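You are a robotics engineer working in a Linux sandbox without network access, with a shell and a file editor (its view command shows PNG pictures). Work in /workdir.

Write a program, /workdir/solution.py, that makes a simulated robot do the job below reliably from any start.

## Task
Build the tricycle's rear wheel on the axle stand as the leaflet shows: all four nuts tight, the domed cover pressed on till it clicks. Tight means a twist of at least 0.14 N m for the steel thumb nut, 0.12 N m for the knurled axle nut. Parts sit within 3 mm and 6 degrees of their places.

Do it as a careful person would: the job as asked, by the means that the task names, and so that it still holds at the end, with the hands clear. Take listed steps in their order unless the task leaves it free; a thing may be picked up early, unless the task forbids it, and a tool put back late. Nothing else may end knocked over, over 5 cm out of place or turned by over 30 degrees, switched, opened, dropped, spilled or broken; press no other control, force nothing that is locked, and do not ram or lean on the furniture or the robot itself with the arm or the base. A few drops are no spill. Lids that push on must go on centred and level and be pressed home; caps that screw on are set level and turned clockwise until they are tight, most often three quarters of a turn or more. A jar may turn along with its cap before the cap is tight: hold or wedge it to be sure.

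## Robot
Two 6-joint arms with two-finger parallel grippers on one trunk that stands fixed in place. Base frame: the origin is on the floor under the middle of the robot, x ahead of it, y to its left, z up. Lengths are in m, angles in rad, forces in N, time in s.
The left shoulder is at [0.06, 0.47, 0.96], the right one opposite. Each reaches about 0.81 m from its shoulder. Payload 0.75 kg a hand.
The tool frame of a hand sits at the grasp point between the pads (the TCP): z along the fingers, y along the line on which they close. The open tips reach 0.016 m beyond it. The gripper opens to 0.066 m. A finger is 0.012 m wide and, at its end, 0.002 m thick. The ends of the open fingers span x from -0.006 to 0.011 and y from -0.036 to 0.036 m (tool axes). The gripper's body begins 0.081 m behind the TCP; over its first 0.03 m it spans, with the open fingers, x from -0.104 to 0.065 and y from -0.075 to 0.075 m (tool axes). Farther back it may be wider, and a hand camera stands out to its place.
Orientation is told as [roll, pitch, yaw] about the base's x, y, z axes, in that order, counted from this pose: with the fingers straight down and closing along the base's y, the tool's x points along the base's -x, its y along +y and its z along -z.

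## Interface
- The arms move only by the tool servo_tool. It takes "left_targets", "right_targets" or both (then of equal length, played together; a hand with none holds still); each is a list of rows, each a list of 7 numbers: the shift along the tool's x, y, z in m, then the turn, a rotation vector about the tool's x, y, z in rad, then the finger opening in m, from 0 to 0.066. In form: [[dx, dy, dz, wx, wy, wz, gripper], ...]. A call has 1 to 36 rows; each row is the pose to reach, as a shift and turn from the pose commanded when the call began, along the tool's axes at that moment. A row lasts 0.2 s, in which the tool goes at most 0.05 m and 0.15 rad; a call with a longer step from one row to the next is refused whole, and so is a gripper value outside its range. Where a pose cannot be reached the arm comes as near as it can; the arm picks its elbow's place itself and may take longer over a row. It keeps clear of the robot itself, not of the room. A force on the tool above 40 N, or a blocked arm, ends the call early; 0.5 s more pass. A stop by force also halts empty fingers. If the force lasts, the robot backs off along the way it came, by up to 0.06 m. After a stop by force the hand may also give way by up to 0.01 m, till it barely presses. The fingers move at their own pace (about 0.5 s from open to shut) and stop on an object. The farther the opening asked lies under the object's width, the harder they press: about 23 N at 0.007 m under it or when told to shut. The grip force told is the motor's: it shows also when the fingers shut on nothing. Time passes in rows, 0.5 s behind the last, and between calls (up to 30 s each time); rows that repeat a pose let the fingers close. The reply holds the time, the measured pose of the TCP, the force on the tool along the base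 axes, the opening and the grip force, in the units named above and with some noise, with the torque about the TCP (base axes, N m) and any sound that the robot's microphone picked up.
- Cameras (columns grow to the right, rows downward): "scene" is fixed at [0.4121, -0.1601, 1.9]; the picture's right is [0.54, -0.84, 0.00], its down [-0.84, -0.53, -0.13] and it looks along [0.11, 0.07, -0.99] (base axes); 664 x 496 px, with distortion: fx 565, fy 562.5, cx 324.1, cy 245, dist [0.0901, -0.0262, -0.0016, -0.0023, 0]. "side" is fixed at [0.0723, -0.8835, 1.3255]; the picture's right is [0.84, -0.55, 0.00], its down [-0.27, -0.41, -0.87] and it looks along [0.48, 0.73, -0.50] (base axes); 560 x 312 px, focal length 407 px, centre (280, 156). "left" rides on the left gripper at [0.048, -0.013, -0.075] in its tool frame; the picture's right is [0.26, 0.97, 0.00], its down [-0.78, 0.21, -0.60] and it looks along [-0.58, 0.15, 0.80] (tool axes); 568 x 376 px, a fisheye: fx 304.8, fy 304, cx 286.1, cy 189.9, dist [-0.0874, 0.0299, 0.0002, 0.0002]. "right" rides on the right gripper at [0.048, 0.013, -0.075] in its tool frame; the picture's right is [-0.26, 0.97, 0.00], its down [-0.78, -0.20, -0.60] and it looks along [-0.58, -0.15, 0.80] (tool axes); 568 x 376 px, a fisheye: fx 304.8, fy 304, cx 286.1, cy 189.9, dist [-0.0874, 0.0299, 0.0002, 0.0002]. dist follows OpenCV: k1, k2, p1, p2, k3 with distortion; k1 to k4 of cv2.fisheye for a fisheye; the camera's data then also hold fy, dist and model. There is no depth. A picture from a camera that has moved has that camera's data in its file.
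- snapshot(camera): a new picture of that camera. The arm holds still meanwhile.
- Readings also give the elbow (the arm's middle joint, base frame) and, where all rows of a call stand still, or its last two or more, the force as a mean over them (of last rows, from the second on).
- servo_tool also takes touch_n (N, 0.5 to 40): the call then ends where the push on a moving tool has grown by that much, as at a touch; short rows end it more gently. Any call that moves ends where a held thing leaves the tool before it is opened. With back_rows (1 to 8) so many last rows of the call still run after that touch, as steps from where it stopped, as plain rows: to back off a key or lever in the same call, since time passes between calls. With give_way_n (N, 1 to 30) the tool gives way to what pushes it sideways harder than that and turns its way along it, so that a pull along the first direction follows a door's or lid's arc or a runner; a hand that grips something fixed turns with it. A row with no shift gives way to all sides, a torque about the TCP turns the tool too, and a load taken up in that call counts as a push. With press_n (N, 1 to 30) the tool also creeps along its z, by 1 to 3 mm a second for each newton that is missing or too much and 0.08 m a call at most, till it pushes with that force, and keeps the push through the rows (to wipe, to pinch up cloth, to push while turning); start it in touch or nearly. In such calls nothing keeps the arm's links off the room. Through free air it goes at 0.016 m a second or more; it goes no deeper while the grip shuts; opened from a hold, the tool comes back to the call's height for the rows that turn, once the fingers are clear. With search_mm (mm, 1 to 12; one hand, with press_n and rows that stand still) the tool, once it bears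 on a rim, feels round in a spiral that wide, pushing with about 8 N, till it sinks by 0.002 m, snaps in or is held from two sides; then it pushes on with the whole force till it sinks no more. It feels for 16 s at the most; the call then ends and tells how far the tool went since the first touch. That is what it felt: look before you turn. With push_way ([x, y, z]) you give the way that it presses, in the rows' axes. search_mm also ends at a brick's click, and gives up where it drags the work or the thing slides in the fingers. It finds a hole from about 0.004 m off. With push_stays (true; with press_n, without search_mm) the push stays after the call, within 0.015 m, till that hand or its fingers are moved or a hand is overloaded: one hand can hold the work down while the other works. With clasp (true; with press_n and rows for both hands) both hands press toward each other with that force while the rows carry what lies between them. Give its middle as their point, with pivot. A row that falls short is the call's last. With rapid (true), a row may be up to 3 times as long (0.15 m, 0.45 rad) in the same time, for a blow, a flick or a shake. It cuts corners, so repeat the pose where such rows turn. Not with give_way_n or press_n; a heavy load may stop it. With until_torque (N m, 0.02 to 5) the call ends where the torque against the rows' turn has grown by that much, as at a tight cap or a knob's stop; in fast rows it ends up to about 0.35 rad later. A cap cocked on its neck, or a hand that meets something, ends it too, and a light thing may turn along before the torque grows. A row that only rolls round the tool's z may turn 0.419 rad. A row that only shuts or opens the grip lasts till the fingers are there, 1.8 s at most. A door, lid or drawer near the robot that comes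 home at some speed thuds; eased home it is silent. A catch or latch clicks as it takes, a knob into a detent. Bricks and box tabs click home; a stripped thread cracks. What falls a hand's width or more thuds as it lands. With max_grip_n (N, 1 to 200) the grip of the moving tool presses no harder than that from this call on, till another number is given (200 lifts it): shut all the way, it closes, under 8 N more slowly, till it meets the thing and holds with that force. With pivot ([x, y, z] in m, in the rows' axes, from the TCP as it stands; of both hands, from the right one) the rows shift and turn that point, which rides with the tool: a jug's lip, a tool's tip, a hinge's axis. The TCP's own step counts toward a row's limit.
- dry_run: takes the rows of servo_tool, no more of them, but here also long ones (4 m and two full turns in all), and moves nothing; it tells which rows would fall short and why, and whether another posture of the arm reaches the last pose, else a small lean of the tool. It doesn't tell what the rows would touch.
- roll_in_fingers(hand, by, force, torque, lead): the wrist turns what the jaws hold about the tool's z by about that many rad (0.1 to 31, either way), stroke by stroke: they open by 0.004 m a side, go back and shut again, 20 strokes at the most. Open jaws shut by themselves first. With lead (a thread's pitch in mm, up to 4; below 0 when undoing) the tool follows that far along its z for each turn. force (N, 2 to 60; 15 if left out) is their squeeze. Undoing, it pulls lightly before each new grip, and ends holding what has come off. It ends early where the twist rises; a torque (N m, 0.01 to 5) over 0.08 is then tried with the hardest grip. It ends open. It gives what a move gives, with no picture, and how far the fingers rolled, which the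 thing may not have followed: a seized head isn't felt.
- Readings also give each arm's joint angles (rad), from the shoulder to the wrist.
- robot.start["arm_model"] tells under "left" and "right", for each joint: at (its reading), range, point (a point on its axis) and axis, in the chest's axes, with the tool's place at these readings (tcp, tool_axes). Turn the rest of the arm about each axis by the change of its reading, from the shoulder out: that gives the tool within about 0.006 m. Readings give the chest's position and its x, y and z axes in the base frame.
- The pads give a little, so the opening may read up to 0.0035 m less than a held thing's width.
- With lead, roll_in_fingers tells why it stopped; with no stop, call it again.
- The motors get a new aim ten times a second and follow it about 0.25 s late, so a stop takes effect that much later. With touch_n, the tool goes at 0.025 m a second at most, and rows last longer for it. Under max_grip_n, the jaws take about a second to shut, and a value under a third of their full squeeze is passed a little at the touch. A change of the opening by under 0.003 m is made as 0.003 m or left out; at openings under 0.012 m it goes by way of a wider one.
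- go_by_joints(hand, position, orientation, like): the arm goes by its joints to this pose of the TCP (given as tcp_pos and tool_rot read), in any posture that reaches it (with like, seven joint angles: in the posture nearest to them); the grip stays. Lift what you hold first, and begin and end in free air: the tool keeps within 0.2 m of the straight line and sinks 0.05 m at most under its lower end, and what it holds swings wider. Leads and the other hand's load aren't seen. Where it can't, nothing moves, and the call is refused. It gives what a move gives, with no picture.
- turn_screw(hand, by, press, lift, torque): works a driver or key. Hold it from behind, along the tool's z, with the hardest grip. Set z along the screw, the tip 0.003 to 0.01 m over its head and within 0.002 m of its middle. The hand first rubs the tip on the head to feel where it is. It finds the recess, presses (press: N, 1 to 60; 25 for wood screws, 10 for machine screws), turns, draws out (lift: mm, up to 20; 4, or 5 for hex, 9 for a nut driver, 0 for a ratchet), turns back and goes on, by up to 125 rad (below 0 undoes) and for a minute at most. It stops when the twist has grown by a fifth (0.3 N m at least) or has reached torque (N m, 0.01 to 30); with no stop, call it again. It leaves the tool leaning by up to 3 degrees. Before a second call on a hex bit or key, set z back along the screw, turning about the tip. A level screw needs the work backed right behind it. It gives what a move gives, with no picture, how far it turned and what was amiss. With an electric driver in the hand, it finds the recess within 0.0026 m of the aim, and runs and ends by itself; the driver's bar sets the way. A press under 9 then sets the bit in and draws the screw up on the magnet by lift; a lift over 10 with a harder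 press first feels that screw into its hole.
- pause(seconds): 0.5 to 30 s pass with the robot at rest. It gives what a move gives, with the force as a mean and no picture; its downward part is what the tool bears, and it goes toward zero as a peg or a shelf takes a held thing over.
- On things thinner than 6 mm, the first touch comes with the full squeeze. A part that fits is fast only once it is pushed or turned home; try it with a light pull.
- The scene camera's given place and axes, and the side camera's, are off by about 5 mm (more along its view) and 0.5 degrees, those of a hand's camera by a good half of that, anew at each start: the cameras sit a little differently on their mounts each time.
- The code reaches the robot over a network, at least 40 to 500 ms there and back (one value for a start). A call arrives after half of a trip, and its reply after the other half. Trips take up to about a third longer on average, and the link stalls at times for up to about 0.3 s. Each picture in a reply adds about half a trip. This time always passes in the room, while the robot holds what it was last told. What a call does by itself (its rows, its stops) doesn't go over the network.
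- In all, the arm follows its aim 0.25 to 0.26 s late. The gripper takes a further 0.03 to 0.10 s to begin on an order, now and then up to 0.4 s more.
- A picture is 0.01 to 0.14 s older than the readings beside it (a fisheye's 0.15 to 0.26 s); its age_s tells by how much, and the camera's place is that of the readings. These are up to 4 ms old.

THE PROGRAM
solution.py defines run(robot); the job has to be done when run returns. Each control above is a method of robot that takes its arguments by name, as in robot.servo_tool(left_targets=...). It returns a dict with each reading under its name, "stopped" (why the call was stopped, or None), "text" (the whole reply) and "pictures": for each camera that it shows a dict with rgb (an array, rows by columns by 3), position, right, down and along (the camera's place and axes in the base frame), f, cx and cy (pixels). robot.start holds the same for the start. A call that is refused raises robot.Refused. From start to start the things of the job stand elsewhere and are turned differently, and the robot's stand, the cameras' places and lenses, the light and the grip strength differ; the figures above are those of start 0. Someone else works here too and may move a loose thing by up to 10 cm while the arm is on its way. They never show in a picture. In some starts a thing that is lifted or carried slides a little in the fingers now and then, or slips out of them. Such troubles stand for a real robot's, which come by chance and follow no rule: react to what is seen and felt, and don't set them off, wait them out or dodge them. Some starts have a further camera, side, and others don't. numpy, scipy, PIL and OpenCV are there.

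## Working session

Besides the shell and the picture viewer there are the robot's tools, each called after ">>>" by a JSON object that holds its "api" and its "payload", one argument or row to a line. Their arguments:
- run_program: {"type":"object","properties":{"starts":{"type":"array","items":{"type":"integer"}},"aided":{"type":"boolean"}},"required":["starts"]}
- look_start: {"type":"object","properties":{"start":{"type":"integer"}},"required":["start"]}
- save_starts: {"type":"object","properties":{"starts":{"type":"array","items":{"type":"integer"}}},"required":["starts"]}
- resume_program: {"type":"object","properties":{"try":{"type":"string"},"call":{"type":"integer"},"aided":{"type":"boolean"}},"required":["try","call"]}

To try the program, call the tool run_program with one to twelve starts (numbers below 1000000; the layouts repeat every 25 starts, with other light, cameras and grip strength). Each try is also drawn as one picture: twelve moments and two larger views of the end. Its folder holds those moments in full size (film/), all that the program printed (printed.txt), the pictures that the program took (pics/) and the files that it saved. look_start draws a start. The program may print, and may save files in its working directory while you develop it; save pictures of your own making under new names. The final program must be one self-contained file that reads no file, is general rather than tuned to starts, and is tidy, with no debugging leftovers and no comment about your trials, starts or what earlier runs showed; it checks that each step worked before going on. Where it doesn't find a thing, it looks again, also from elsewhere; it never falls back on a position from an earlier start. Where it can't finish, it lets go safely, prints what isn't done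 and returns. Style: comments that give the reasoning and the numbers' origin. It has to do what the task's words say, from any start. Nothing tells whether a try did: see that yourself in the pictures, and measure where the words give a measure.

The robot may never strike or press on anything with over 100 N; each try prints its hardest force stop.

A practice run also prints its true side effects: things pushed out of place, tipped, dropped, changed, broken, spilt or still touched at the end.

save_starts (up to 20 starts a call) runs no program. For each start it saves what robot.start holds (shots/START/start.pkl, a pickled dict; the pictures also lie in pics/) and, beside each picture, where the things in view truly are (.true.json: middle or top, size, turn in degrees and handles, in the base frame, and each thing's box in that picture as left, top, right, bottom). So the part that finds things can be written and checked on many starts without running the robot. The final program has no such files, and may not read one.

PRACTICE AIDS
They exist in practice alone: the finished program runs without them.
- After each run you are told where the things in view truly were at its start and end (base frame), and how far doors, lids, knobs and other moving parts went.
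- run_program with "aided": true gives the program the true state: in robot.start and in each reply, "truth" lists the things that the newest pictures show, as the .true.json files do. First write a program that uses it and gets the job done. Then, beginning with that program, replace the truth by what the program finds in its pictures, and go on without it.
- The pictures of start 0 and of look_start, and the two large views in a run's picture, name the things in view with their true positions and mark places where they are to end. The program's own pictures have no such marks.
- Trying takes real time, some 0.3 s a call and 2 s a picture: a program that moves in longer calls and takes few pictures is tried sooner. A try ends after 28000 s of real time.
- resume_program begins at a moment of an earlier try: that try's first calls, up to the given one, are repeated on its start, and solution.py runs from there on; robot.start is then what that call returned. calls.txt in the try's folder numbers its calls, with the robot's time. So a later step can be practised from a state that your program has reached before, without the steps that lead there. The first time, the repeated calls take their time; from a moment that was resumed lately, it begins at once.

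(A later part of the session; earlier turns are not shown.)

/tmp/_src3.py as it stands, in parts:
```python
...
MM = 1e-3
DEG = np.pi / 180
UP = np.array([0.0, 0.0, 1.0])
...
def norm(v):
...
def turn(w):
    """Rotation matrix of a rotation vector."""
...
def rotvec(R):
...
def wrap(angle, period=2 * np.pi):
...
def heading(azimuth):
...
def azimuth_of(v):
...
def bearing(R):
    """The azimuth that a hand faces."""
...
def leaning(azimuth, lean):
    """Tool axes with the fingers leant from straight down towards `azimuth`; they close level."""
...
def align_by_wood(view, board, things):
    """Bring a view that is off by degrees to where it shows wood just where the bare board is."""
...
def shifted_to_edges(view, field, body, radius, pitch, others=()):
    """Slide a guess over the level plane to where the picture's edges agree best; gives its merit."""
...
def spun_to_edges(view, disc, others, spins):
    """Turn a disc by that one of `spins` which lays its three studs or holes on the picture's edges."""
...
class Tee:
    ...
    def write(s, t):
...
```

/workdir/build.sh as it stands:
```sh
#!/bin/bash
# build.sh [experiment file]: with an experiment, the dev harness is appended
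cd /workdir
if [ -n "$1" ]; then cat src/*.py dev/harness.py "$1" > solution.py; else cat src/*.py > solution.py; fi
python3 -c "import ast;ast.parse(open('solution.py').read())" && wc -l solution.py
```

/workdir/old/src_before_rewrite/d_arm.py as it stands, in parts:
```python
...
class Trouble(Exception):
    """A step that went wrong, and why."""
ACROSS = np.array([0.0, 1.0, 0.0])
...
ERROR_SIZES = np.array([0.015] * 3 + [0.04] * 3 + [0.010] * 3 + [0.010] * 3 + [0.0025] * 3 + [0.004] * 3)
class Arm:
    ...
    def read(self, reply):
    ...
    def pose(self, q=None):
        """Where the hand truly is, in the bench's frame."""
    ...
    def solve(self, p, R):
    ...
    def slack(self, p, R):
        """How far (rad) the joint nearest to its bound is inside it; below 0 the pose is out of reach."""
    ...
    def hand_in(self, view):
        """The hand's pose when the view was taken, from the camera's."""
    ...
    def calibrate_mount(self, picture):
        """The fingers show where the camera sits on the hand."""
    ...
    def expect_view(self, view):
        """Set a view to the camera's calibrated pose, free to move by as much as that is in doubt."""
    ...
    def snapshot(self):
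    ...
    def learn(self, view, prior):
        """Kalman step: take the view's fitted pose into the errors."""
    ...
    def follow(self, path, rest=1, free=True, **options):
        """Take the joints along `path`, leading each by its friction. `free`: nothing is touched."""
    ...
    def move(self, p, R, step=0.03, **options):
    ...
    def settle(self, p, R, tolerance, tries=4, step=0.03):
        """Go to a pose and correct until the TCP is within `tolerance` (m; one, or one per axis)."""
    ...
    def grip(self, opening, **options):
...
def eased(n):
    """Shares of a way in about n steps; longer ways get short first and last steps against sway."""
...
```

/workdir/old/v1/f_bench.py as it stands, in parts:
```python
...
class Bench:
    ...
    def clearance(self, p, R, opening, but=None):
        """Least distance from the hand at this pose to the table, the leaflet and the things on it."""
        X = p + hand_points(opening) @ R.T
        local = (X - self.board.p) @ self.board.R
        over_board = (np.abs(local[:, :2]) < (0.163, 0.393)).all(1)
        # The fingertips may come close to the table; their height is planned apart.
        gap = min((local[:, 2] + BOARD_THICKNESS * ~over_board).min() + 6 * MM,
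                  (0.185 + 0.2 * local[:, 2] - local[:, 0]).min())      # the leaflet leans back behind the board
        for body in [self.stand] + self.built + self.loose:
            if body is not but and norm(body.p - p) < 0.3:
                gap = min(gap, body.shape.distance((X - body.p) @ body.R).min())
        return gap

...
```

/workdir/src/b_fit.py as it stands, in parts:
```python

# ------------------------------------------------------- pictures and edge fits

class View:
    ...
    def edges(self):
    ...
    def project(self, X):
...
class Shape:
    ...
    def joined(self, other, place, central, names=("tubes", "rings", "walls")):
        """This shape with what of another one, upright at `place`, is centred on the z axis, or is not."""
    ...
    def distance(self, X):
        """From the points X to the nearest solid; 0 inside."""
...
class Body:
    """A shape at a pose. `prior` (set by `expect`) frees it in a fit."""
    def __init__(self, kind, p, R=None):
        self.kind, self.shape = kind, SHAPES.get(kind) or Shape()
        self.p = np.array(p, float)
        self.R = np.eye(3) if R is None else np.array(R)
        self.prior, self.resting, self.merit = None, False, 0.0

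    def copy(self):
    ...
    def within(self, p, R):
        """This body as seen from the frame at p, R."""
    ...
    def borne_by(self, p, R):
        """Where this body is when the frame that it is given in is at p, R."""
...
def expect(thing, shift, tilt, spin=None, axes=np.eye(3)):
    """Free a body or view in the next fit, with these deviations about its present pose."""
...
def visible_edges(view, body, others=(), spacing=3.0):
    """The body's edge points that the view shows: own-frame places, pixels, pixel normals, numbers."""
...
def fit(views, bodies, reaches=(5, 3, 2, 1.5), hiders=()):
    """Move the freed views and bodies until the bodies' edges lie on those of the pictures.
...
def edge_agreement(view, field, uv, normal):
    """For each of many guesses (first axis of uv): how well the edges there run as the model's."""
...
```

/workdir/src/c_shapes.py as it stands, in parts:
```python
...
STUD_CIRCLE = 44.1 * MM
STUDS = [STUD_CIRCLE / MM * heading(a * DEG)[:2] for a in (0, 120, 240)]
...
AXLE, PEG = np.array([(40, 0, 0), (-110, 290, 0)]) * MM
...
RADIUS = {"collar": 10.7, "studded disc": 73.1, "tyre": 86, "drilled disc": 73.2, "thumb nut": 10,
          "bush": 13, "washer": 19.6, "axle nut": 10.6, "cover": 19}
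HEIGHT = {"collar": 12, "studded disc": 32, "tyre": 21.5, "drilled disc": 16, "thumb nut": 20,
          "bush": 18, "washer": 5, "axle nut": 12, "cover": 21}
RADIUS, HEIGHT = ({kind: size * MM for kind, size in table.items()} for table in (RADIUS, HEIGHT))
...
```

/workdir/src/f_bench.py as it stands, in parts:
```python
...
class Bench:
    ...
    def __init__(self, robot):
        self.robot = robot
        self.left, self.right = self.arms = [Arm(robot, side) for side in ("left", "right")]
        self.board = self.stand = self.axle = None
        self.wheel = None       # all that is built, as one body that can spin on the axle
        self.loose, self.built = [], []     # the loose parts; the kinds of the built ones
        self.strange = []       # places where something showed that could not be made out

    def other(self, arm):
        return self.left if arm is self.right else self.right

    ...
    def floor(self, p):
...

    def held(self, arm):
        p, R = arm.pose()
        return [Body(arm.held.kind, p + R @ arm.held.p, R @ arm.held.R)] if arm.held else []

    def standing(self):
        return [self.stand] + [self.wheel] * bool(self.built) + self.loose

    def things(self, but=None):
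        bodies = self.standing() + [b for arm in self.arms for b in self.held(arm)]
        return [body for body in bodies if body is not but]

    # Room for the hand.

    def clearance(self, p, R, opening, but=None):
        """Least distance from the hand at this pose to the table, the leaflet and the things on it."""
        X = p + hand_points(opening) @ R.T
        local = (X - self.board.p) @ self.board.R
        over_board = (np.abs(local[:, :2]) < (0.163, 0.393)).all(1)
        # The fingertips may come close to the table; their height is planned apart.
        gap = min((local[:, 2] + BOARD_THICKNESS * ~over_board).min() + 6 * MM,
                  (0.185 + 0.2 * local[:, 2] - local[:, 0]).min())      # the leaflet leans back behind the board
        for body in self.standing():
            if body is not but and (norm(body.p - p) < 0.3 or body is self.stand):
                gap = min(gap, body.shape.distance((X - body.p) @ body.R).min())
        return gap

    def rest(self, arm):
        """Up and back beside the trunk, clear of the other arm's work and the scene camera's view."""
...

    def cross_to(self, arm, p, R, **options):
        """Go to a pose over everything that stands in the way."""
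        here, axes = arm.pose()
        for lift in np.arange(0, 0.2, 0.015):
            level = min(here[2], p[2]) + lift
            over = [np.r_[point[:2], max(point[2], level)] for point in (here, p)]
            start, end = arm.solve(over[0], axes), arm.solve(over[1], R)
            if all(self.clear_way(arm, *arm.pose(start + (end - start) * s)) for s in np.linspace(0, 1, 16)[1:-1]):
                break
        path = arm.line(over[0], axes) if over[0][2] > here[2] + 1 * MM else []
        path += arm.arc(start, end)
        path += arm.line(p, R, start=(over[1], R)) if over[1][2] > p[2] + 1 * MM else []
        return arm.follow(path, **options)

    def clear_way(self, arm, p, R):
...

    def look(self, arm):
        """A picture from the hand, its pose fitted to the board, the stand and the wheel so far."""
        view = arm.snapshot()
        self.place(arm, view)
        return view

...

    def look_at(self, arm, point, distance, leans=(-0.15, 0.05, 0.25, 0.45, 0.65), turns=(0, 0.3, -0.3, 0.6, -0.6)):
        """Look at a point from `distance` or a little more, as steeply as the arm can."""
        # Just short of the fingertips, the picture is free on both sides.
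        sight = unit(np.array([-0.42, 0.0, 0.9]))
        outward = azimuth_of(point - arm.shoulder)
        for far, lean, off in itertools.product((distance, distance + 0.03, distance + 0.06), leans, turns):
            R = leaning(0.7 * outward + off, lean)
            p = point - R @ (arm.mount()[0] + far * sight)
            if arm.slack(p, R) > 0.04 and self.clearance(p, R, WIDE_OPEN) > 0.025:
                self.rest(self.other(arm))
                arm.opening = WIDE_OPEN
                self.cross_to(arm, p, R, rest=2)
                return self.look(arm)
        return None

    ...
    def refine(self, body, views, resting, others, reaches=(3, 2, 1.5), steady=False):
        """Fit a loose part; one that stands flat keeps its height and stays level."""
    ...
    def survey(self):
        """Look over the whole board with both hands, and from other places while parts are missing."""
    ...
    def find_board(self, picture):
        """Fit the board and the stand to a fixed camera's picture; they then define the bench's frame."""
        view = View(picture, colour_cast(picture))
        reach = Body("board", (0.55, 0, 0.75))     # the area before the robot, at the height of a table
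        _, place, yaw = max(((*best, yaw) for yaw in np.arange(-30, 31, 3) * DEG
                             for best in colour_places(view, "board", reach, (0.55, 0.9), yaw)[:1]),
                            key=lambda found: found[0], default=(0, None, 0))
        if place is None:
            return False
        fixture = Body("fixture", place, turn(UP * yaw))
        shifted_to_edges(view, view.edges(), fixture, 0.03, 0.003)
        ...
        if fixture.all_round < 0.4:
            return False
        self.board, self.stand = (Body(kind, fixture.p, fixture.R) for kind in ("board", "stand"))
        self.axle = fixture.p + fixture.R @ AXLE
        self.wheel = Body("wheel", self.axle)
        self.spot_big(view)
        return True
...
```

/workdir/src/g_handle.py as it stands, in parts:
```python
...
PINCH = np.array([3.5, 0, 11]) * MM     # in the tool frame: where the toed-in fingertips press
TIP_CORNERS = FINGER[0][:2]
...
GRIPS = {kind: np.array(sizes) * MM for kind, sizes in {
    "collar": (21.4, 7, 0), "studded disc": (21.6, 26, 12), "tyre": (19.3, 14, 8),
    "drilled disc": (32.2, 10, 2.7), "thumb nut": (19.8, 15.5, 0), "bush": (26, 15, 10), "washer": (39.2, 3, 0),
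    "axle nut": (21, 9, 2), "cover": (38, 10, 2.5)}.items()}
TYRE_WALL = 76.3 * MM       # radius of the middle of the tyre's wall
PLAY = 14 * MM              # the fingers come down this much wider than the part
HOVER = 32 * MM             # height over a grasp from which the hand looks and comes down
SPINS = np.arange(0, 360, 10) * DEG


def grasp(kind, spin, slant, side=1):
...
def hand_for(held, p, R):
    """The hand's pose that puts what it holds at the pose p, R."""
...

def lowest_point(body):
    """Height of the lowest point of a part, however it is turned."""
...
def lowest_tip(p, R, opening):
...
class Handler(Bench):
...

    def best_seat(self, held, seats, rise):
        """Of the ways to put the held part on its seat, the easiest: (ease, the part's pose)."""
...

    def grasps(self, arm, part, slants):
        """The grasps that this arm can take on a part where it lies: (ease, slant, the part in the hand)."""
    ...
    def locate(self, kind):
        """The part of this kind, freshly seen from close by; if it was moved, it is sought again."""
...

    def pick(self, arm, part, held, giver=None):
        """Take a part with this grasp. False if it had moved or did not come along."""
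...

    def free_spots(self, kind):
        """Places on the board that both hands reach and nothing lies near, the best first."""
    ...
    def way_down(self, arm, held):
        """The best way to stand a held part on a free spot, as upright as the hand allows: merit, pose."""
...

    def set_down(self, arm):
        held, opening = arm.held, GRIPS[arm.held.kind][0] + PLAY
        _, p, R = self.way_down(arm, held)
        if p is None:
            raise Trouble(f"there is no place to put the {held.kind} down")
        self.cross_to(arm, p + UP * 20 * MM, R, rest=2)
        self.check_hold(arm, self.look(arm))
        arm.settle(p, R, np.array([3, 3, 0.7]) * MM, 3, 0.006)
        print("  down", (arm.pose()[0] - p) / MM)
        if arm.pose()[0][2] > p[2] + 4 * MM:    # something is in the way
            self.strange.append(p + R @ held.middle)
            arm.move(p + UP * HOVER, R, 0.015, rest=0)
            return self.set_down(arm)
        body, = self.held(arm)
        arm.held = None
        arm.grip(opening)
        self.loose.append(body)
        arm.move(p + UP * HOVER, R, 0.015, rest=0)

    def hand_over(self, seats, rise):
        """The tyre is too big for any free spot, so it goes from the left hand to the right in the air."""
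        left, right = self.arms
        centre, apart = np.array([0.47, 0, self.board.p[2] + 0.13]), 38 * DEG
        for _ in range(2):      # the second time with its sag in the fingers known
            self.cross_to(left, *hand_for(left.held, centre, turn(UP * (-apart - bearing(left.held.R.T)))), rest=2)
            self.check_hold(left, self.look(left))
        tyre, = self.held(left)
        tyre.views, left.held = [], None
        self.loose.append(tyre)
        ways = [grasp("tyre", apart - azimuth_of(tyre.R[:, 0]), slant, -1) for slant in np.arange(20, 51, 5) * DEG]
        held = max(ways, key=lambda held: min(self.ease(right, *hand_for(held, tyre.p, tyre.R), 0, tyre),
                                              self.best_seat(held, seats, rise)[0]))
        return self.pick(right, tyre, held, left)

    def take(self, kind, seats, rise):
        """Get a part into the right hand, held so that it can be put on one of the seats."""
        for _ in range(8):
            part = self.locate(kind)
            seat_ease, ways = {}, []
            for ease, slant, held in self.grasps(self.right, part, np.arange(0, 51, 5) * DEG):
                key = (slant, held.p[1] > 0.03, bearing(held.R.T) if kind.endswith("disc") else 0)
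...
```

```bash
cd /workdir && cat > tmp/ed.py <<'EOF'
def sub(path, old, new, count=1):
    path = '/workdir/' + path
    s = open(path).read()
    assert s.count(old) >= 1, (path, old[:70])
    open(path, 'w').write(s.replace(old, new, count))
def between(path, start, end, new):
    path = '/workdir/' + path
    s = open(path).read()
    a = s.index(start); b = s.index(end, a) if end else len(s)
    open(path, 'w').write(s[:a] + new + s[b:])
EOF
python3 - <<'EOF'
import sys; sys.path.insert(0,'tmp')
from ed import *
sub('src/d_arm.py', '''        return way * (self.friction + FRICTION_PER_LEVER * np.abs(lever)) - SAG_PER_LEVER * lever
''', '''        return way * np.maximum(self.friction + FRICTION_PER_LEVER * np.abs(lever), 5e-4) - SAG_PER_LEVER * lever
''')
sub('src/d_arm.py', '''        self.aim = self.aim + H[:, :6] @ change[:6]
        self.friction = np.clip(self.friction + change[6:], -0.15 * FRICTION_PER_LEVER, FRICTION + 0.008)
''', '''        self.aim, self.friction = self.aim + H[:, :6] @ change[:6], self.friction + change[6:]
''')
sub('src/d_arm.py', "np.maximum(self.lead(self.q, 1) - middle, 1e-4)", "(self.lead(self.q, 1) - middle)")

F = 'src/f_bench.py'
between(F, '        self.board = self.stand = self.axle = None', '    def other(self', '''        self.board = self.pegs = None
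        self.stand = None       # with all that is built round the axle
        self.wheel = None       # what is built off the axle and can spin about it: studs, holes, thumb nuts
        self.loose, self.built = [], []     # the loose parts; the kinds of the built ones
        self.strange = []       # places where something showed that could not be made out

    @property
    def axle(self):
        return self.stand.p

''')
between(F, '    def held(self, arm):', '    # Room for the hand.', '''    def held(self, arm):
        return [arm.held.borne_by(*arm.pose())] if arm.held else []

    def standing(self):
        return [self.stand, self.pegs] + [self.wheel] * ("studded disc" in self.built) + self.loose

    def things(self, but=None):
        return [body for body in self.standing() if body is not but] + self.held(self.left) + self.held(self.right)

''')
sub(F, "if body is not but and (norm(body.p - p) < 0.3 or body is self.stand):", "if body is not but and norm(body.p - p) < 0.3:")
sub(F, "        return arm.follow(path, **options)\n", "        arm.follow(path, rest)\n")
sub(F, "def cross_to(self, arm, p, R, **options):", "def cross_to(self, arm, p, R, rest=2):")
between(F, '    def look(self, arm):', '    def look_at(', '''    def look(self, arm, *hiders):
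        """A picture from the hand, its pose fitted to the board, the stand and the wheel so far."""
        view = arm.snapshot()
        self.place(arm, view, hiders)
        return view

    def place(self, arm, view, hiders=()):
        """Fit the view to the landmarks; if they lie on its edges, the arm learns from that."""
        cov, hiders = arm.error_cov, list(hiders) + self.held(self.left) + self.held(self.right)
        for lost in (0, 0.3):
            arm.error_cov = cov + np.diag(np.r_[lost * ERROR_SIZES[:12], np.zeros(6)]) ** 2
            prior = arm.expect_view(view)
            trials = [self.fitted(copy.copy(view), hiders)]
            if np.trace(view.cov[3:, 3:]) > (0.25 * DEG) ** 2:  # enough to take one edge for its neighbour
                trial = copy.copy(view)
                align_by_wood(trial, self.board, self.standing() + hiders)
                trials.append(self.fitted(trial, hiders))
            if norm(view.p - self.axle) < 0.25 and trials[0].stand.match < 0.7:
                trials.append(self.fitted(copy.copy(view), hiders, search=8 * MM))
            best = max(trials, key=evidence)
            if best.seen > 40 and best.match > 0.5:
                view.__dict__.update(best.__dict__, placed=True)
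                arm.learn(view, prior)
                self.set_stand(view.stand.p, azimuth_of(view.stand.R[:, 0]), azimuth_of(view.wheel.R[:, 0]))
                return
        arm.error_cov = cov
        arm.expect_view(view)
        view.prior, view.match, view.seen = None, 0, 0

    def fitted(self, view, hiders, search=0):
        """One try at placing a view. The stand is loose on the board, and the wheel spins at a touch."""
        stand, wheel = view.stand, view.wheel = self.stand.copy(), self.wheel.copy()
        if search:
            shifted_to_edges(view, view.edges(), stand, search, 1 * MM, hiders)
            wheel.p = stand.p
        marks = [self.board, self.pegs, expect(stand, (0.7 * MM, 0.7 * MM, 0.05 * MM), 0.0005, 0.005)]
        if "studded disc" in self.built:
            if norm(view.p - self.axle) < 0.3:
                spun_to_edges(view, wheel, [stand] + hiders, np.arange(-12, 12.1, 1.5) * DEG)
            marks.append(expect(wheel, (0.7 * MM, 0.7 * MM, 0.3 * MM), 0.004, 0.02))
        # Loose parts tie the pictures together where little else shows, but only loosely.
        near = [body for body in self.loose if norm(body.p - view.p) < 0.3 and body.resting]
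        marks += [expect(body.copy(), (1 * MM, 1 * MM, 0.3 * MM), 0.003, 0.02) for body in near]
        fit([view], marks, (4, 3, 2, 1.5), [body for body in self.loose if body not in near] + hiders)
        return view

    def set_stand(self, place, yaw, spin):
        self.stand.p = self.wheel.p = np.r_[place[:2], self.board.p[2]]
        self.stand.R, self.wheel.R = turn(UP * yaw), turn(UP * spin)

''')
sub(F, "self.cross_to(arm, p, R, rest=2)", "self.cross_to(arm, p, R)")
sub(F, '''        self.board, self.stand = (Body(kind, fixture.p, fixture.R) for kind in ("board", "stand"))
        self.axle = fixture.p + fixture.R @ AXLE
        self.wheel = Body("wheel", self.axle)
''', '''        self.board, self.pegs, self.stand, self.wheel = (
            Body(kind, place).borne_by(fixture.p, fixture.R)
            for kind, place in (("board", np.zeros(3)), ("pegs", PEG), ("stand", AXLE), ("wheel", AXLE)))
''')

G = 'src/g_handle.py'
sub(G, '"washer": (39.2, 3, 0),\n    "axle nut": (21, 9, 2)', '"washer": (39.2, 3, 0),\n    "axle nut": (21, 9, 2)')
between(G, '    def pick(self, arm', '    def free_spots(', '''    def close_on(self, arm, kind):
        arm.grip(0)
        if arm.width < GRIPS[kind][0] - 6 * MM:
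            raise Mishap(f"the fingers missed the {kind}")

    def let_go(self, arm, kind, rise=HOVER):
        """Take the strain off the arm first, or it would spring and drag things as the fingers open."""
        arm.push(0)
        arm.held = None
        arm.grip(GRIPS[kind][0] + SPARE)
        arm.rise(rise, rest=2)

    def pick(self, arm, part, held, giver=None):
        """Take a part with this grasp, from where it lies or from the other hand."""
        p, R = hand_for(held, part.p, part.R)
        if not giver:
            self.rest(self.other(arm))
        arm.opening = GRIPS[part.kind][0] + PLAY
        self.cross_to(arm, p + UP * HOVER, R)
        view, seen = self.look(arm), part.copy()
        others = self.standing() if giver else self.things(part)
        self.refine(seen, [view], part.resting, others, (6, 4, 3, 2, 1.5))
        if seen.match < 0.4 or norm(seen.p - part.p) > 5 * MM:
            raise Mishap(f"the {part.kind} is not where it was seen")
        self.refine(seen, [view] + part.views, False, others, (2, 1.5), steady=part.resting)
        p = p + seen.middle - part.middle
        arm.settle(p + UP * 12 * MM, R, 1.5 * MM, 3, 0.012)
        arm.settle(p, R, np.array([1, 1, 0.6]) * MM, 3, 0.005)
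        self.close_on(arm, part.kind)
        arm.held = held = seen.within(*arm.pose())
        if part.kind != "tyre":     # the fingers centre it
            held.p = held.p - ACROSS * pinched(held)[1]
        if giver:
            self.let_go(giver, part.kind, 0.05)
            self.rest(giver)
        else:
            self.loose.remove(part)
            arm.rise(HOVER, rest=2)
        self.check_hold(arm)

    def check_hold(self, arm):
        """Look, and measure how the part sits in the hand, where it may have slid or swung."""
        view, held = self.look(arm), arm.held
        if arm.width < GRIPS[held.kind][0] - 6 * MM:
            raise Mishap(f"the {held.kind} slipped out")
        p, R = arm.hand_in(view)
        body, best = expect(held.borne_by(p, R), 1.5 * MM, 0.1, 0.03), -np.inf
        x, z = np.mgrid[-7:7.1:0.7, -7:7.1:1.0].reshape(2, -1) * MM
        shifts = np.c_[x, 0 * x, z] @ R.T
        for pivot in (0, -0.1, 0.1, -0.2, 0.2):
            trial = held.within(PINCH, np.eye(3)).borne_by(p + R @ PINCH, R @ turn(ACROSS * pivot))
            local, _, normal, _ = visible_edges(view, trial, self.standing(), 5)
            if len(local):
                uv = view.project(trial.p + local @ trial.R.T + shifts[:, None])
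                score = edge_agreement(view, view.edges(), uv, normal) - 5 * np.hypot(x, z) - 0.2 * abs(pivot)
                if score.max() > best:
                    best, body.p, body.R = score.max(), trial.p + shifts[score.argmax()], trial.R
        fit([view], [body], (3, 2, 1.5), self.standing())
        if body.match > 0.4:
            arm.held = body.within(p, R)
        return body

''')
between(G, '    def set_down(self, arm):', None, '''    def set_down(self, arm):
        merit, p, R = self.way_down(arm, arm.held)
        if merit < -5:
            raise Trouble(f"there is no place to put the {arm.held.kind} down")
        self.cross_to(arm, p + UP * 20 * MM, R)
        self.check_hold(arm)
        body = arm.held.borne_by(p, R)
        p = p + UP * (self.board.p[2] - min(lowest_point(body), lowest_tip(p, R, 0)))
        arm.move(p + UP * 5 * MM, R, 0.008, rest=2)
        arm.move(p - UP * 1 * MM, R, 0.004, rest=2, free=False)
        if arm.pose()[0][2] > p[2] + 4 * MM:
            self.strange.append(body.middle)
            raise Mishap(f"something is in the way of the {body.kind}")
        self.loose += self.held(arm)
        self.let_go(arm, body.kind)

    def hand_over(self, seats):
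        """The tyre is too big for any free spot, so it goes from the left hand to the right in the air."""
        left, right = self.arms
        centre, apart = np.array([0.47, 0, self.board.p[2] + 0.13]), 38 * DEG
        self.rest(right)
        for _ in range(2):      # the second time with its sag in the fingers known
            self.cross_to(left, *hand_for(left.held, centre, turn(UP * (-apart - bearing(left.held.R.T)))))
            self.check_hold(left)
        tyre, = self.held(left)
        ways = [grasp("tyre", apart - azimuth_of(tyre.R[:, 0]), slant, -1) for slant in SLANTS[4:]]
        held = max(ways, key=lambda held: min(self.ease(right, *hand_for(held, tyre.p, tyre.R), 0),
                                              self.best_seat(held, seats)[0]))
        self.pick(right, tyre, held, left)

    def choose_grasp(self, part, seats):
        """The arm and its grasp: one that also serves on a seat, else one to stand the part better."""
        seat_ease, ways = {}, []
        for ease, slant, held in self.grasps(self.right, part, SLANTS):
            # Only the drilled disc's spin in the hand matters on the seat, and the tyre's side.
            key = (slant, held.p[1] > 0.03, bearing(held.R.T) if part.kind == "drilled disc" else 0)
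            if key not in seat_ease:
                seat_ease[key] = self.best_seat(held, seats)[0]
            if seat_ease[key] > 0:
                ways.append((min(ease, seat_ease[key]) + 0.2 * ease - 0.3 * slant, self.right, held))
        if not ways and part.kind == "tyre":
            ways = [(ease - abs(slant - 30 * DEG), self.left, held)
                    for ease, slant, held in self.grasps(self.left, part, SLANTS[4:]) if held.p[1] < 0]
        elif not ways:
            for arm in self.arms:
                best = {}
                for ease, slant, held in self.grasps(arm, part, np.arange(-170, 181, 10) * DEG):
                    best[slant] = max(best.get(slant, (0, None)), (ease, held), key=lambda way: way[0])
                ways += [(ease + self.way_down(arm, held)[0], arm, held) for ease, held in best.values()]
        if not ways:
            raise Mishap(f"neither hand can get at the {part.kind}")
        return max(ways, key=lambda way: way[0])[1:]

    def take(self, kind, seats):
        """Get a part into the right hand, held so that it can go on one of the seats; gives that seat."""
        for _ in range(10):
            if self.left.held and kind == "tyre":
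                self.hand_over(seats)
            elif self.left.held:
                self.set_down(self.left)
            elif self.right.held:
                ease, seat = self.best_seat(self.right.held, seats)
                if ease > 0:
                    return seat
                self.set_down(self.right)
            else:
                part = self.locate(kind)
                arm, held = self.choose_grasp(part, seats)
                self.pick(arm, part, held)
        raise Trouble(f"no grasp on the {kind} serves to put it on")
''')
between(G, '    def best_seat(', '    def grasps(', '''    def best_seat(self, held, seats):
        """Of the ways to put the held part on its seat, the easiest: (ease, the part's pose)."""
        opening, rise = GRIPS[held.kind][0] + SPARE, self.axle[2] + CROSSING - seats[0].p[2]
        # A part may be let go 2 mm short of its seat; it slides the rest.
        return max(((self.ease(self.right, *hand_for(held, seat.p + UP * 2 * MM, seat.R), opening, rise=rise), seat)
                    for seat in seats), key=lambda way: way[0])

''')
sub(G, '''HOVER = 32''', '''SPARE = 10 * MM             # and let go of it by this much, where there is less room
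CROSSING = 107 * MM         # height over the board at which a part clears the axle
HOVER = 32''')
sub(G, '''SPINS = np.arange(0, 360, 10) * DEG
''', '''SPINS = np.arange(0, 360, 10) * DEG
SLANTS = np.arange(0, 51, 5) * DEG      # far from the shoulder, the fingers have to lean outwards
''')
sub(G, '''def lowest_point(body):''', '''def pinched(held):
    """The point on a held part's axis that lies between the fingertips, in the tool frame."""
    return held.p + held.axis * GRIPS[held.kind][1]


def lowest_point(body):''')
sub('src/b_fit.py', "self.prior, self.resting, self.merit = None, False, 0.0", "self.prior, self.resting, self.merit = None, False, 0.0\n        self.views = []     # the pictures that last showed it from close by")
EOF
cat > src/h_job.py <<'EOF'


# ------------------------------------------------------------ building the wheel

ORDER = ("collar", "studded disc", "tyre", "drilled disc", "thumb nut", "thumb nut", "thumb nut",
         "bush", "washer", "axle nut", "cover")     # as on the leaflet
# Height of each part's underside over the board, in mm, from the stack of the parts' sizes: where
# it meets what it goes on, where it sits by its own weight, and where it ends.
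MEETS, SITS, HOME = (dict(zip(dict.fromkeys(ORDER), heights)) for heights in np.array([
    (92.8, 24.3, 24.3), (92.8, 36.3, 36.3), (48.5, 39.4, 39.4), (67.7, 50.3, 50.3), (64, 58.3, 53.3),
    (92.8, 58.3, 58.3), (92.8, 76.3, 76.3), (92.8, 89.3, 81.8), (95, 83.4, 82.3)]).T * MM)
NUTS = {"thumb nut": (0.8 * MM, 0.14), "axle nut": (1.25 * MM, 0.12)}     # pitch (M5, M8), twist asked
SEATED = 2.2 * MM       # the task allows 3 mm; a picture gives a height to about 0.7 mm
# Studs are told by their angle from the side of the wheel that is nearest to the right shoulder.
IN_REACH = 66 * DEG     # a nut can be set on a stud this far round
WORK_ANGLE = 8 * DEG    # here the hand can swing round a thumb nut without meeting the axle


class Job(Handler):
    """Builds the wheel. A seat is a part's pose in the wheel's frame, so it follows stand and wheel."""

    def start(self):
        for arm in self.arms:
            known = arm.calibrate_mount(self.robot.start["pictures"][arm.side])
            self.rest(arm)
            if not known and not arm.calibrate_mount(self.picture(arm.side)):
                print(f"The {arm.side} fingers don't show clearly; going by the camera's given place.")
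        cameras = ["scene"] * 2 + ["side"] * ("side" in self.robot.start["pictures"])
        if not any(self.find_board(self.picture(camera)) for camera in cameras):
            raise Trouble("the board with the axle stand is nowhere to be seen")
        self.survey()

    def picture(self, camera):
        return self.robot.snapshot(camera=camera)["pictures"][camera]

    # Seats.

    def on_wheel(self, seat, height):
        """Where a part is that is lined up with its seat, with its underside at that height."""
        return Body(seat.kind, np.r_[seat.p[:2], height], seat.R).borne_by(self.wheel.p, self.wheel.R)

    def angle_of(self, seat):
        return wrap(azimuth_of(self.wheel.R @ seat.p) - azimuth_of(self.right.shoulder - self.axle))

    def studs(self, free):
        """The seats of the thumb nuts that are still to go on, or of those that are on."""
        seats = [Body("thumb nut", np.r_[stud * MM, HOME["thumb nut"]]) for stud in STUDS]
        return [seat for seat in seats if (self.wheel.shape.distance(seat.middle[None] + UP * 8 * MM) > 4 * MM) == free]

    def seats(self, kind):
        """All the poses, on the bench, in which a part may sit."""
        seats = [Body(kind, np.zeros(3))]
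        if kind == "thumb nut":
            seats = [seat for seat in self.studs(free=True) if abs(self.angle_of(seat)) < IN_REACH + 10 * DEG]
        return [self.on_wheel(Body(kind, seat.p, turn(UP * spin)), SITS[kind])
                for seat in seats for spin in (SPINS[::12] if kind == "drilled disc" else SPINS)]

    # Putting a part on.

    def hand_at(self, seat, height):
        part = self.on_wheel(seat, height)
        return hand_for(self.right.held, part.p, part.R)

    def height(self):
        """Of the held part's underside over the board."""
        return self.held(self.right)[0].p[2] - self.axle[2]

    def line_up(self, seat):
        """Bring the held part to just over its seat, correcting by eye on the way down."""
        arm, meets = self.right, MEETS[seat.kind]
        if self.height() < meets + 3 * MM and norm((self.held(arm)[0].p - self.on_wheel(seat, 0).p)[:2]) < 0.01:
            arm.rise(meets + 6 * MM - self.height(), rest=2)
        else:
            self.cross_to(arm, *self.hand_at(seat, CROSSING))
        for gap in np.array([7, 3, 3, 3]) * MM:
            self.check_hold(arm)
            p, R = self.hand_at(seat, meets + gap)
            tolerance = np.array([0.7, 0.7, 1.5]) * MM
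            if gap < 5 * MM and norm((arm.pose()[0] - p) / tolerance) < 1:
                break
            arm.settle(p, R, tolerance, 3, 0.008)

    def wiggle(self, seat, radius):
        """Stir the held part round its seat under a light push (4 N), so that it finds its way on."""
        arm, height, path = self.right, self.height() - 6 * MM, []
        for share in np.arange(1, 17) / 16:
            shift = radius * np.sin(np.pi * share) * heading(4 * np.pi * share)
            spin = radius / STUD_CIRCLE * np.sin(2 * np.pi * share) * (seat.kind == "drilled disc")
            part = self.on_wheel(seat, height)
            path.append(arm.solve(*hand_for(arm.held, part.p + shift, turn(UP * spin) @ part.R)))
        arm.follow(path, rest=2, free=False)

    def slide_on(self, seat):
        """Lower the held part in steps so short that the soft arm presses 7 N at most if it catches."""
        arm, sits, radii = self.right, SITS[seat.kind], [2.5 * MM, 1.5 * MM]
        while self.height() > sits + 1.5 * MM:
            goal = max(self.height() - 10 * MM, sits - 3 * MM)
            arm.move(*self.hand_at(seat, goal), 0.004, rest=2, free=False)
            if self.height() > max(goal + 4 * MM, sits + 1.5 * MM):
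                if not radii:
                    break
                self.wiggle(seat, radii.pop())

    def put_on(self, kind):
        """Take a part, put it on and let go of it; gives its seat."""
        arm = self.right
        if kind == "thumb nut" and not arm.held:
            self.bring_free_stud()
        seat = self.take(kind, self.seats(kind)).within(self.wheel.p, self.wheel.R)
        # What is well onto the axle slides down by itself; anything else has to go most of the way.
        low_enough = max(MEETS[kind] - 9 * MM, (MEETS[kind] + SITS[kind]) / 2 if kind in NUTS else SITS[kind] + 3 * MM)
        for _ in range(3):
            self.line_up(seat)
            arm.sounds = ""
            self.slide_on(seat)
            self.check_hold(arm)
            if self.height() < low_enough:
                break
        else:
            arm.rise(MEETS[kind] + 0.01 - self.height())
            self.set_down(arm)
            raise Mishap(f"the {kind} would not go on")
        if kind in NUTS:    # to where it can be worked, and a first stroke to start the thread
            place = self.turned_to(seat, WORK_ANGLE, self.height())
            for azimuth in self.sweep(arm.held, place, 25 * DEG)[1:]:
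                self.glide(arm.held, place - UP * 1 * MM, azimuth, free=False)
        if kind == "cover":
            self.press((8, 12, 16))
        self.let_go(arm, kind)
        return seat

    # Nuts and cover.

    def turned_to(self, seat, angle, height):
        """Reckon with the wheel turned so that a stud is at that angle; gives the seat's place then."""
        if seat.kind == "thumb nut":
            self.wheel.R = turn(UP * (angle - self.angle_of(seat))) @ self.wheel.R
        return self.on_wheel(seat, height).p

    def hand_on(self, held, place, azimuth):
        """The hand's pose on an upright part at that place, facing that way."""
        return hand_for(held, place, turn(UP * (azimuth - bearing(held.R.T))))

    def sweep(self, held, place, most):
        """The widest clockwise swing that the hand has round a nut: its merit, first and last azimuth."""
        azimuths = azimuth_of(place - self.right.shoulder) + np.linspace(most, -most, 19)
        eases = np.array([self.ease(self.right, *self.hand_on(held, place, azimuth), GRIPS[held.kind][0] + SPARE,
                                    rise=0.01) for azimuth in azimuths])
        best = (0,) + (bearing(self.right.pose()[1]),) * 2
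        for free, run in itertools.groupby(range(19), key=lambda i: eases[i] > 0.03):
            run = list(run)
            first, last = azimuths[run[0]], azimuths[run[-1]]
            best = max(best, (free * (first - last + 0.5 * eases[run].mean()), first, last), key=lambda way: way[0])
        return best

    def glide(self, held, place, azimuth, **options):
        """Swing the hand about a nut's axis, while the nut goes round the axle to `place`."""
        arm, middle = self.right, pinched(held)
        (p0, R0), (p1, R1) = arm.pose(), self.hand_on(held, place, azimuth)
        swung = wrap(bearing(R1) - bearing(R0))
        lean = rotvec(turn(-UP * swung) @ R1 @ R0.T)
        start, end = p0 + R0 @ middle - self.axle, p1 + R1 @ middle - self.axle
        round_axle = wrap(azimuth_of(end) - azimuth_of(start)) * (held.kind == "thumb nut")
        end, path = turn(-UP * round_axle) @ end, []
        for s in eased(int(max(abs(swung), abs(round_axle), norm(lean)) / 0.125) + 2):
            R = turn(UP * swung * s) @ turn(lean * s) @ R0
            path.append(arm.solve(self.axle + turn(UP * round_axle * s) @ (start + (end - start) * s) - R @ middle, R))
        return arm.follow(path, **options)

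    def come_round(self, held, seat, height, azimuth):
        """Bring the open fingers down round a nut that is on its seat."""
        arm = self.right
        arm.opening = GRIPS[seat.kind][0] + SPARE
        self.cross_to(arm, *self.hand_on(held, self.on_wheel(seat, height + 25 * MM).p, azimuth))
        self.look(arm, *[self.on_wheel(seat, height)] * (height > HOME[seat.kind]))
        for over, step in ((16 * MM, 0.012), (0, 0.006)):
            arm.settle(*self.hand_on(held, self.on_wheel(seat, height + over).p, azimuth), 1.5 * MM, 2, step)

    def bring_free_stud(self):
        """Turn the wheel by a tight thumb nut, hand and wheel as one, until a free stud is within reach."""
        arm = self.right
        for _ in range(4):
            free = min(map(self.angle_of, self.studs(free=True)), key=abs)
            if abs(free) < IN_REACH:
                return
            seat = min(self.studs(free=False), key=lambda seat: abs(self.angle_of(seat)))
            angle = self.angle_of(seat)
            by = np.clip(angle - free + np.sign(free) * 50 * DEG, -72 * DEG, 72 * DEG) - angle
            start = self.on_wheel(seat, seat.p[2]).p
            end, outward = self.axle + turn(UP * by) @ (start - self.axle), azimuth_of(start - arm.shoulder)

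            def ease(held, azimuth):
                return min(self.ease(arm, *self.hand_on(held, start, azimuth), GRIPS[seat.kind][0] + SPARE),
                           arm.slack(*self.hand_on(held, end, azimuth + by)) / 0.3)

            held, azimuth = max(itertools.product([grasp(seat.kind, 0, slant) for slant in SLANTS],
                                                  outward - by / 2 + np.arange(-30, 31, 10) * DEG),
                                key=lambda way: ease(*way))
            self.come_round(held, seat, seat.p[2], azimuth)
            self.close_on(arm, seat.kind)
            self.glide(held, end, azimuth + by - 3 * DEG, free=False)     # any twist left over tightens
            self.let_go_of_nut(held, seat)
            self.look(arm)
        raise Trouble("the wheel does not turn to a free stud")

    def let_go_of_nut(self, held, seat):
        """The hand tells where the nut has got to, and with it the wheel."""
        p, R = self.right.pose()
        self.turned_to(seat, self.angle_of(held.borne_by(p, R).within(self.wheel.p, self.wheel.R)), 0)
        self.let_go(self.right, seat.kind)

    def screw(self, seat, height):
        """Run a nut down stroke by stroke and tighten it."""
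        arm, kind = self.right, seat.kind
        (pitch, twist), home, width = NUTS[kind], HOME[kind], GRIPS[kind][0]
        place = self.on_wheel(seat, home).p
        _, first, last, held = max(((*self.sweep(held, place, 45 * DEG), held)
                                    for held in (grasp(kind, 0, slant) for slant in SLANTS)), key=lambda way: way[0])
        if first - last < 20 * DEG:
            raise Trouble(f"there is no room to turn the {kind}")
        self.come_round(held, seat, height, first)
        # A free nut takes under 0.07 N m. Once it bears, two strokes go well beyond the twist asked,
        # or until the fingers slip; a last one proves that the nut stands that twist without turning.
        limits, stage = (0.07, 0.2, 0.2, twist), 0
        for stroke in range(int(1.4 * (height - home + 1 * MM) / pitch * 2 * np.pi / (first - last)) + 6):
            self.close_on(arm, kind)
            height = max(height - pitch * (first - last) / (2 * np.pi), home)
            place = self.turned_to(seat, WORK_ANGLE, height)
            bears = not self.glide(held, place - UP * 0.7 * MM, last, free=False, until_torque=limits[stage])
            if bears and stage == 3:
                return self.let_go_of_nut(held, seat)
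            stage = (stage + (bears or stage > 0)) % 4
            if stage:
                arm.push(0)
            # A nut that bears drags the wheel round; fingers that open less bring it back.
            arm.grip(width + (SPARE / 2 if stage else SPARE))
            self.glide(held, place, first, free=not stage)
            if stroke % 5 == 4 and not stage:
                nut = self.gauge(self.look(arm, self.on_wheel(seat, height)), seat)
                height = np.clip((height + nut.p[2] - self.axle[2]) / 2, home, SITS[kind]) if nut else height
        arm.rise(HOVER)
        raise Mishap(f"the {kind} does not get tight")

    def press(self, forces):
        """Push straight down, harder and harder, until the cover clicks."""
        for force in forces:
            if not self.clicked():
                self.right.push(-UP * force)

    def clicked(self):
        return "snap" in self.right.sounds or "click" in self.right.sounds

    def press_dome(self, seat):
        """Where the fingers slid on the cover's wall, their shut tips press on its top."""
        arm, top = self.right, self.on_wheel(seat, SITS["cover"] + HEIGHT["cover"]).p
        outward = azimuth_of(top - arm.shoulder)
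        ways = [leaning(outward, slant) for slant in SLANTS]
        R = max(ways, key=lambda R: min(arm.slack(top + UP * 0.03 - R @ PINCH, R), 0.15) - 0.1 * R[2, 2])
        tip = TIP_CORNERS[(TIP_CORNERS @ R[2]).argmin()]
        arm.opening = 0
        self.cross_to(arm, top + UP * 25 * MM - R @ tip, R)
        arm.settle(top + UP * 3 * MM - R @ tip, R, 1.5 * MM, 3, 0.008)
        arm.move(top - UP * 3 * MM - R @ tip, R, 0.003, free=False)
        self.press((10, 15, 20, 25, 30))
        self.let_go(arm, "cover")

    # Checking.

    def gauge(self, view, seat):
        """The part as the view shows it, anywhere on its way down to its seat; None if it isn't there."""
        others, best = self.things(), (0, None)
        for height in np.arange(HOME[seat.kind], MEETS[seat.kind] + 2 * MM, 0.7 * MM):
            part = self.on_wheel(seat, height)
            _, uv, normal, _ = visible_edges(view, part, others)
            if len(uv) > 15:
                best = max(best, (edge_agreement(view, view.edges(), uv, normal) * np.sqrt(len(uv)), part),
                           key=lambda trial: trial[0])
        part = best[1]
        if part is None:
            return None
        if part.kind == "studded disc":
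            spun_to_edges(view, part, others, np.arange(-60, 60, 1.5) * DEG)
        fit([view], [expect(part, (0.7 * MM, 0.7 * MM, 1.5 * MM), 0.03)], (3, 2, 1.5), others)
        part.views = [view]
        return part if part.match > 0.4 else None

    def inspect(self, seat):
        """See that a part which was let go is on its seat, if need be from a second place."""
        expected = self.on_wheel(seat, SITS[seat.kind])
        part = self.gauge(self.look(self.right, expected), seat)
        if part is None:
            view = self.look_at(self.right, expected.middle, 0.12 + RADIUS[seat.kind])
            part = view and self.gauge(view, seat)
        return part

    def enter(self, seat, part):
        """Count a part as built. From now on it is a landmark; the tyre, with its play, only hides."""
        if seat.kind == "studded disc":
            self.wheel.R = turn(UP * azimuth_of(part.R[:, 0]))
        place, names = np.r_[seat.p[:2], HOME[seat.kind]], ("tubes", "rings", "walls")[:1 if seat.kind == "tyre" else 3]
        self.stand.shape = self.stand.shape.joined(seat.shape, place, True, names)
        self.wheel.shape = self.wheel.shape.joined(seat.shape, place, False, names)
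        self.built.append(seat.kind)

    def recover(self):
        """After a mishap: note what has fallen from the fingers, and get them clear."""
        for arm in self.arms:
            arm.push(0)
            if arm.held and arm.width < GRIPS[arm.held.kind][0] - 6 * MM:
                place, kind, arm.held = self.held(arm)[0].middle, arm.held.kind, None
                self.loose.append(Body(kind, np.r_[place[:2], self.floor(place)]))
            if not arm.held:
                arm.grip(arm.width + SPARE)
            if arm.pose()[0][2] < self.board.p[2] + CROSSING + 0.02:
                arm.rise(HOVER)

    def mount(self, kind):
        """One part, from finding it to seeing it home; each mishap leads back to the step that it undid."""
        seat, fast, mishap = None, False, None
        for _ in range(10):
            try:
                if mishap:
                    self.recover()
                mishap, seat = None, seat or self.put_on(kind)
                part = self.inspect(seat)
                if part is None:
                    seat, fast = None, False
                    raise Mishap(f"the {kind} is not on its seat")
                height = part.p[2] - self.axle[2]
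                if height > SITS[kind] + SEATED or part.tilt > 5 * DEG:
                    self.loose.append(part)
                    seat, fast = None, False
                    self.pick(self.right, part, self.choose_grasp(part, self.seats(kind))[1])
                elif kind in NUTS and not (fast and height < HOME[kind] + SEATED):
                    self.screw(seat, np.clip(height, HOME[kind] + 0.1 * MM, SITS[kind]))
                    fast = True
                elif kind == "cover" and not self.clicked():
                    self.press_dome(seat)
                else:
                    return self.enter(seat, part)
            except Mishap as error:
                mishap = error
                print(f"Trying again: {mishap}.")
        raise Trouble(f"the {kind} could not be fitted")

    def finish(self):
        """Leave nothing in the hands, and take them out of the way."""
        for arm in self.arms:
            if arm.held:
                self.set_down(arm)
            self.rest(arm)


def run(robot):
    job = Job(robot)
    try:
        job.start()
        for kind in ORDER:
            job.mount(kind)
        print("The wheel is built: four nuts tight, the cover clicked home.")
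    except (Trouble, robot.Refused) as trouble:
        print(f"Stopped: {trouble}. Not done: {', '.join(ORDER[len(job.built):])}.")
    try:
        job.finish()
    except (Trouble, robot.Refused) as trouble:
        print(f"The hands could not be cleared: {trouble}.")
EOF
./build.sh
```

```text
1892 solution.py
```

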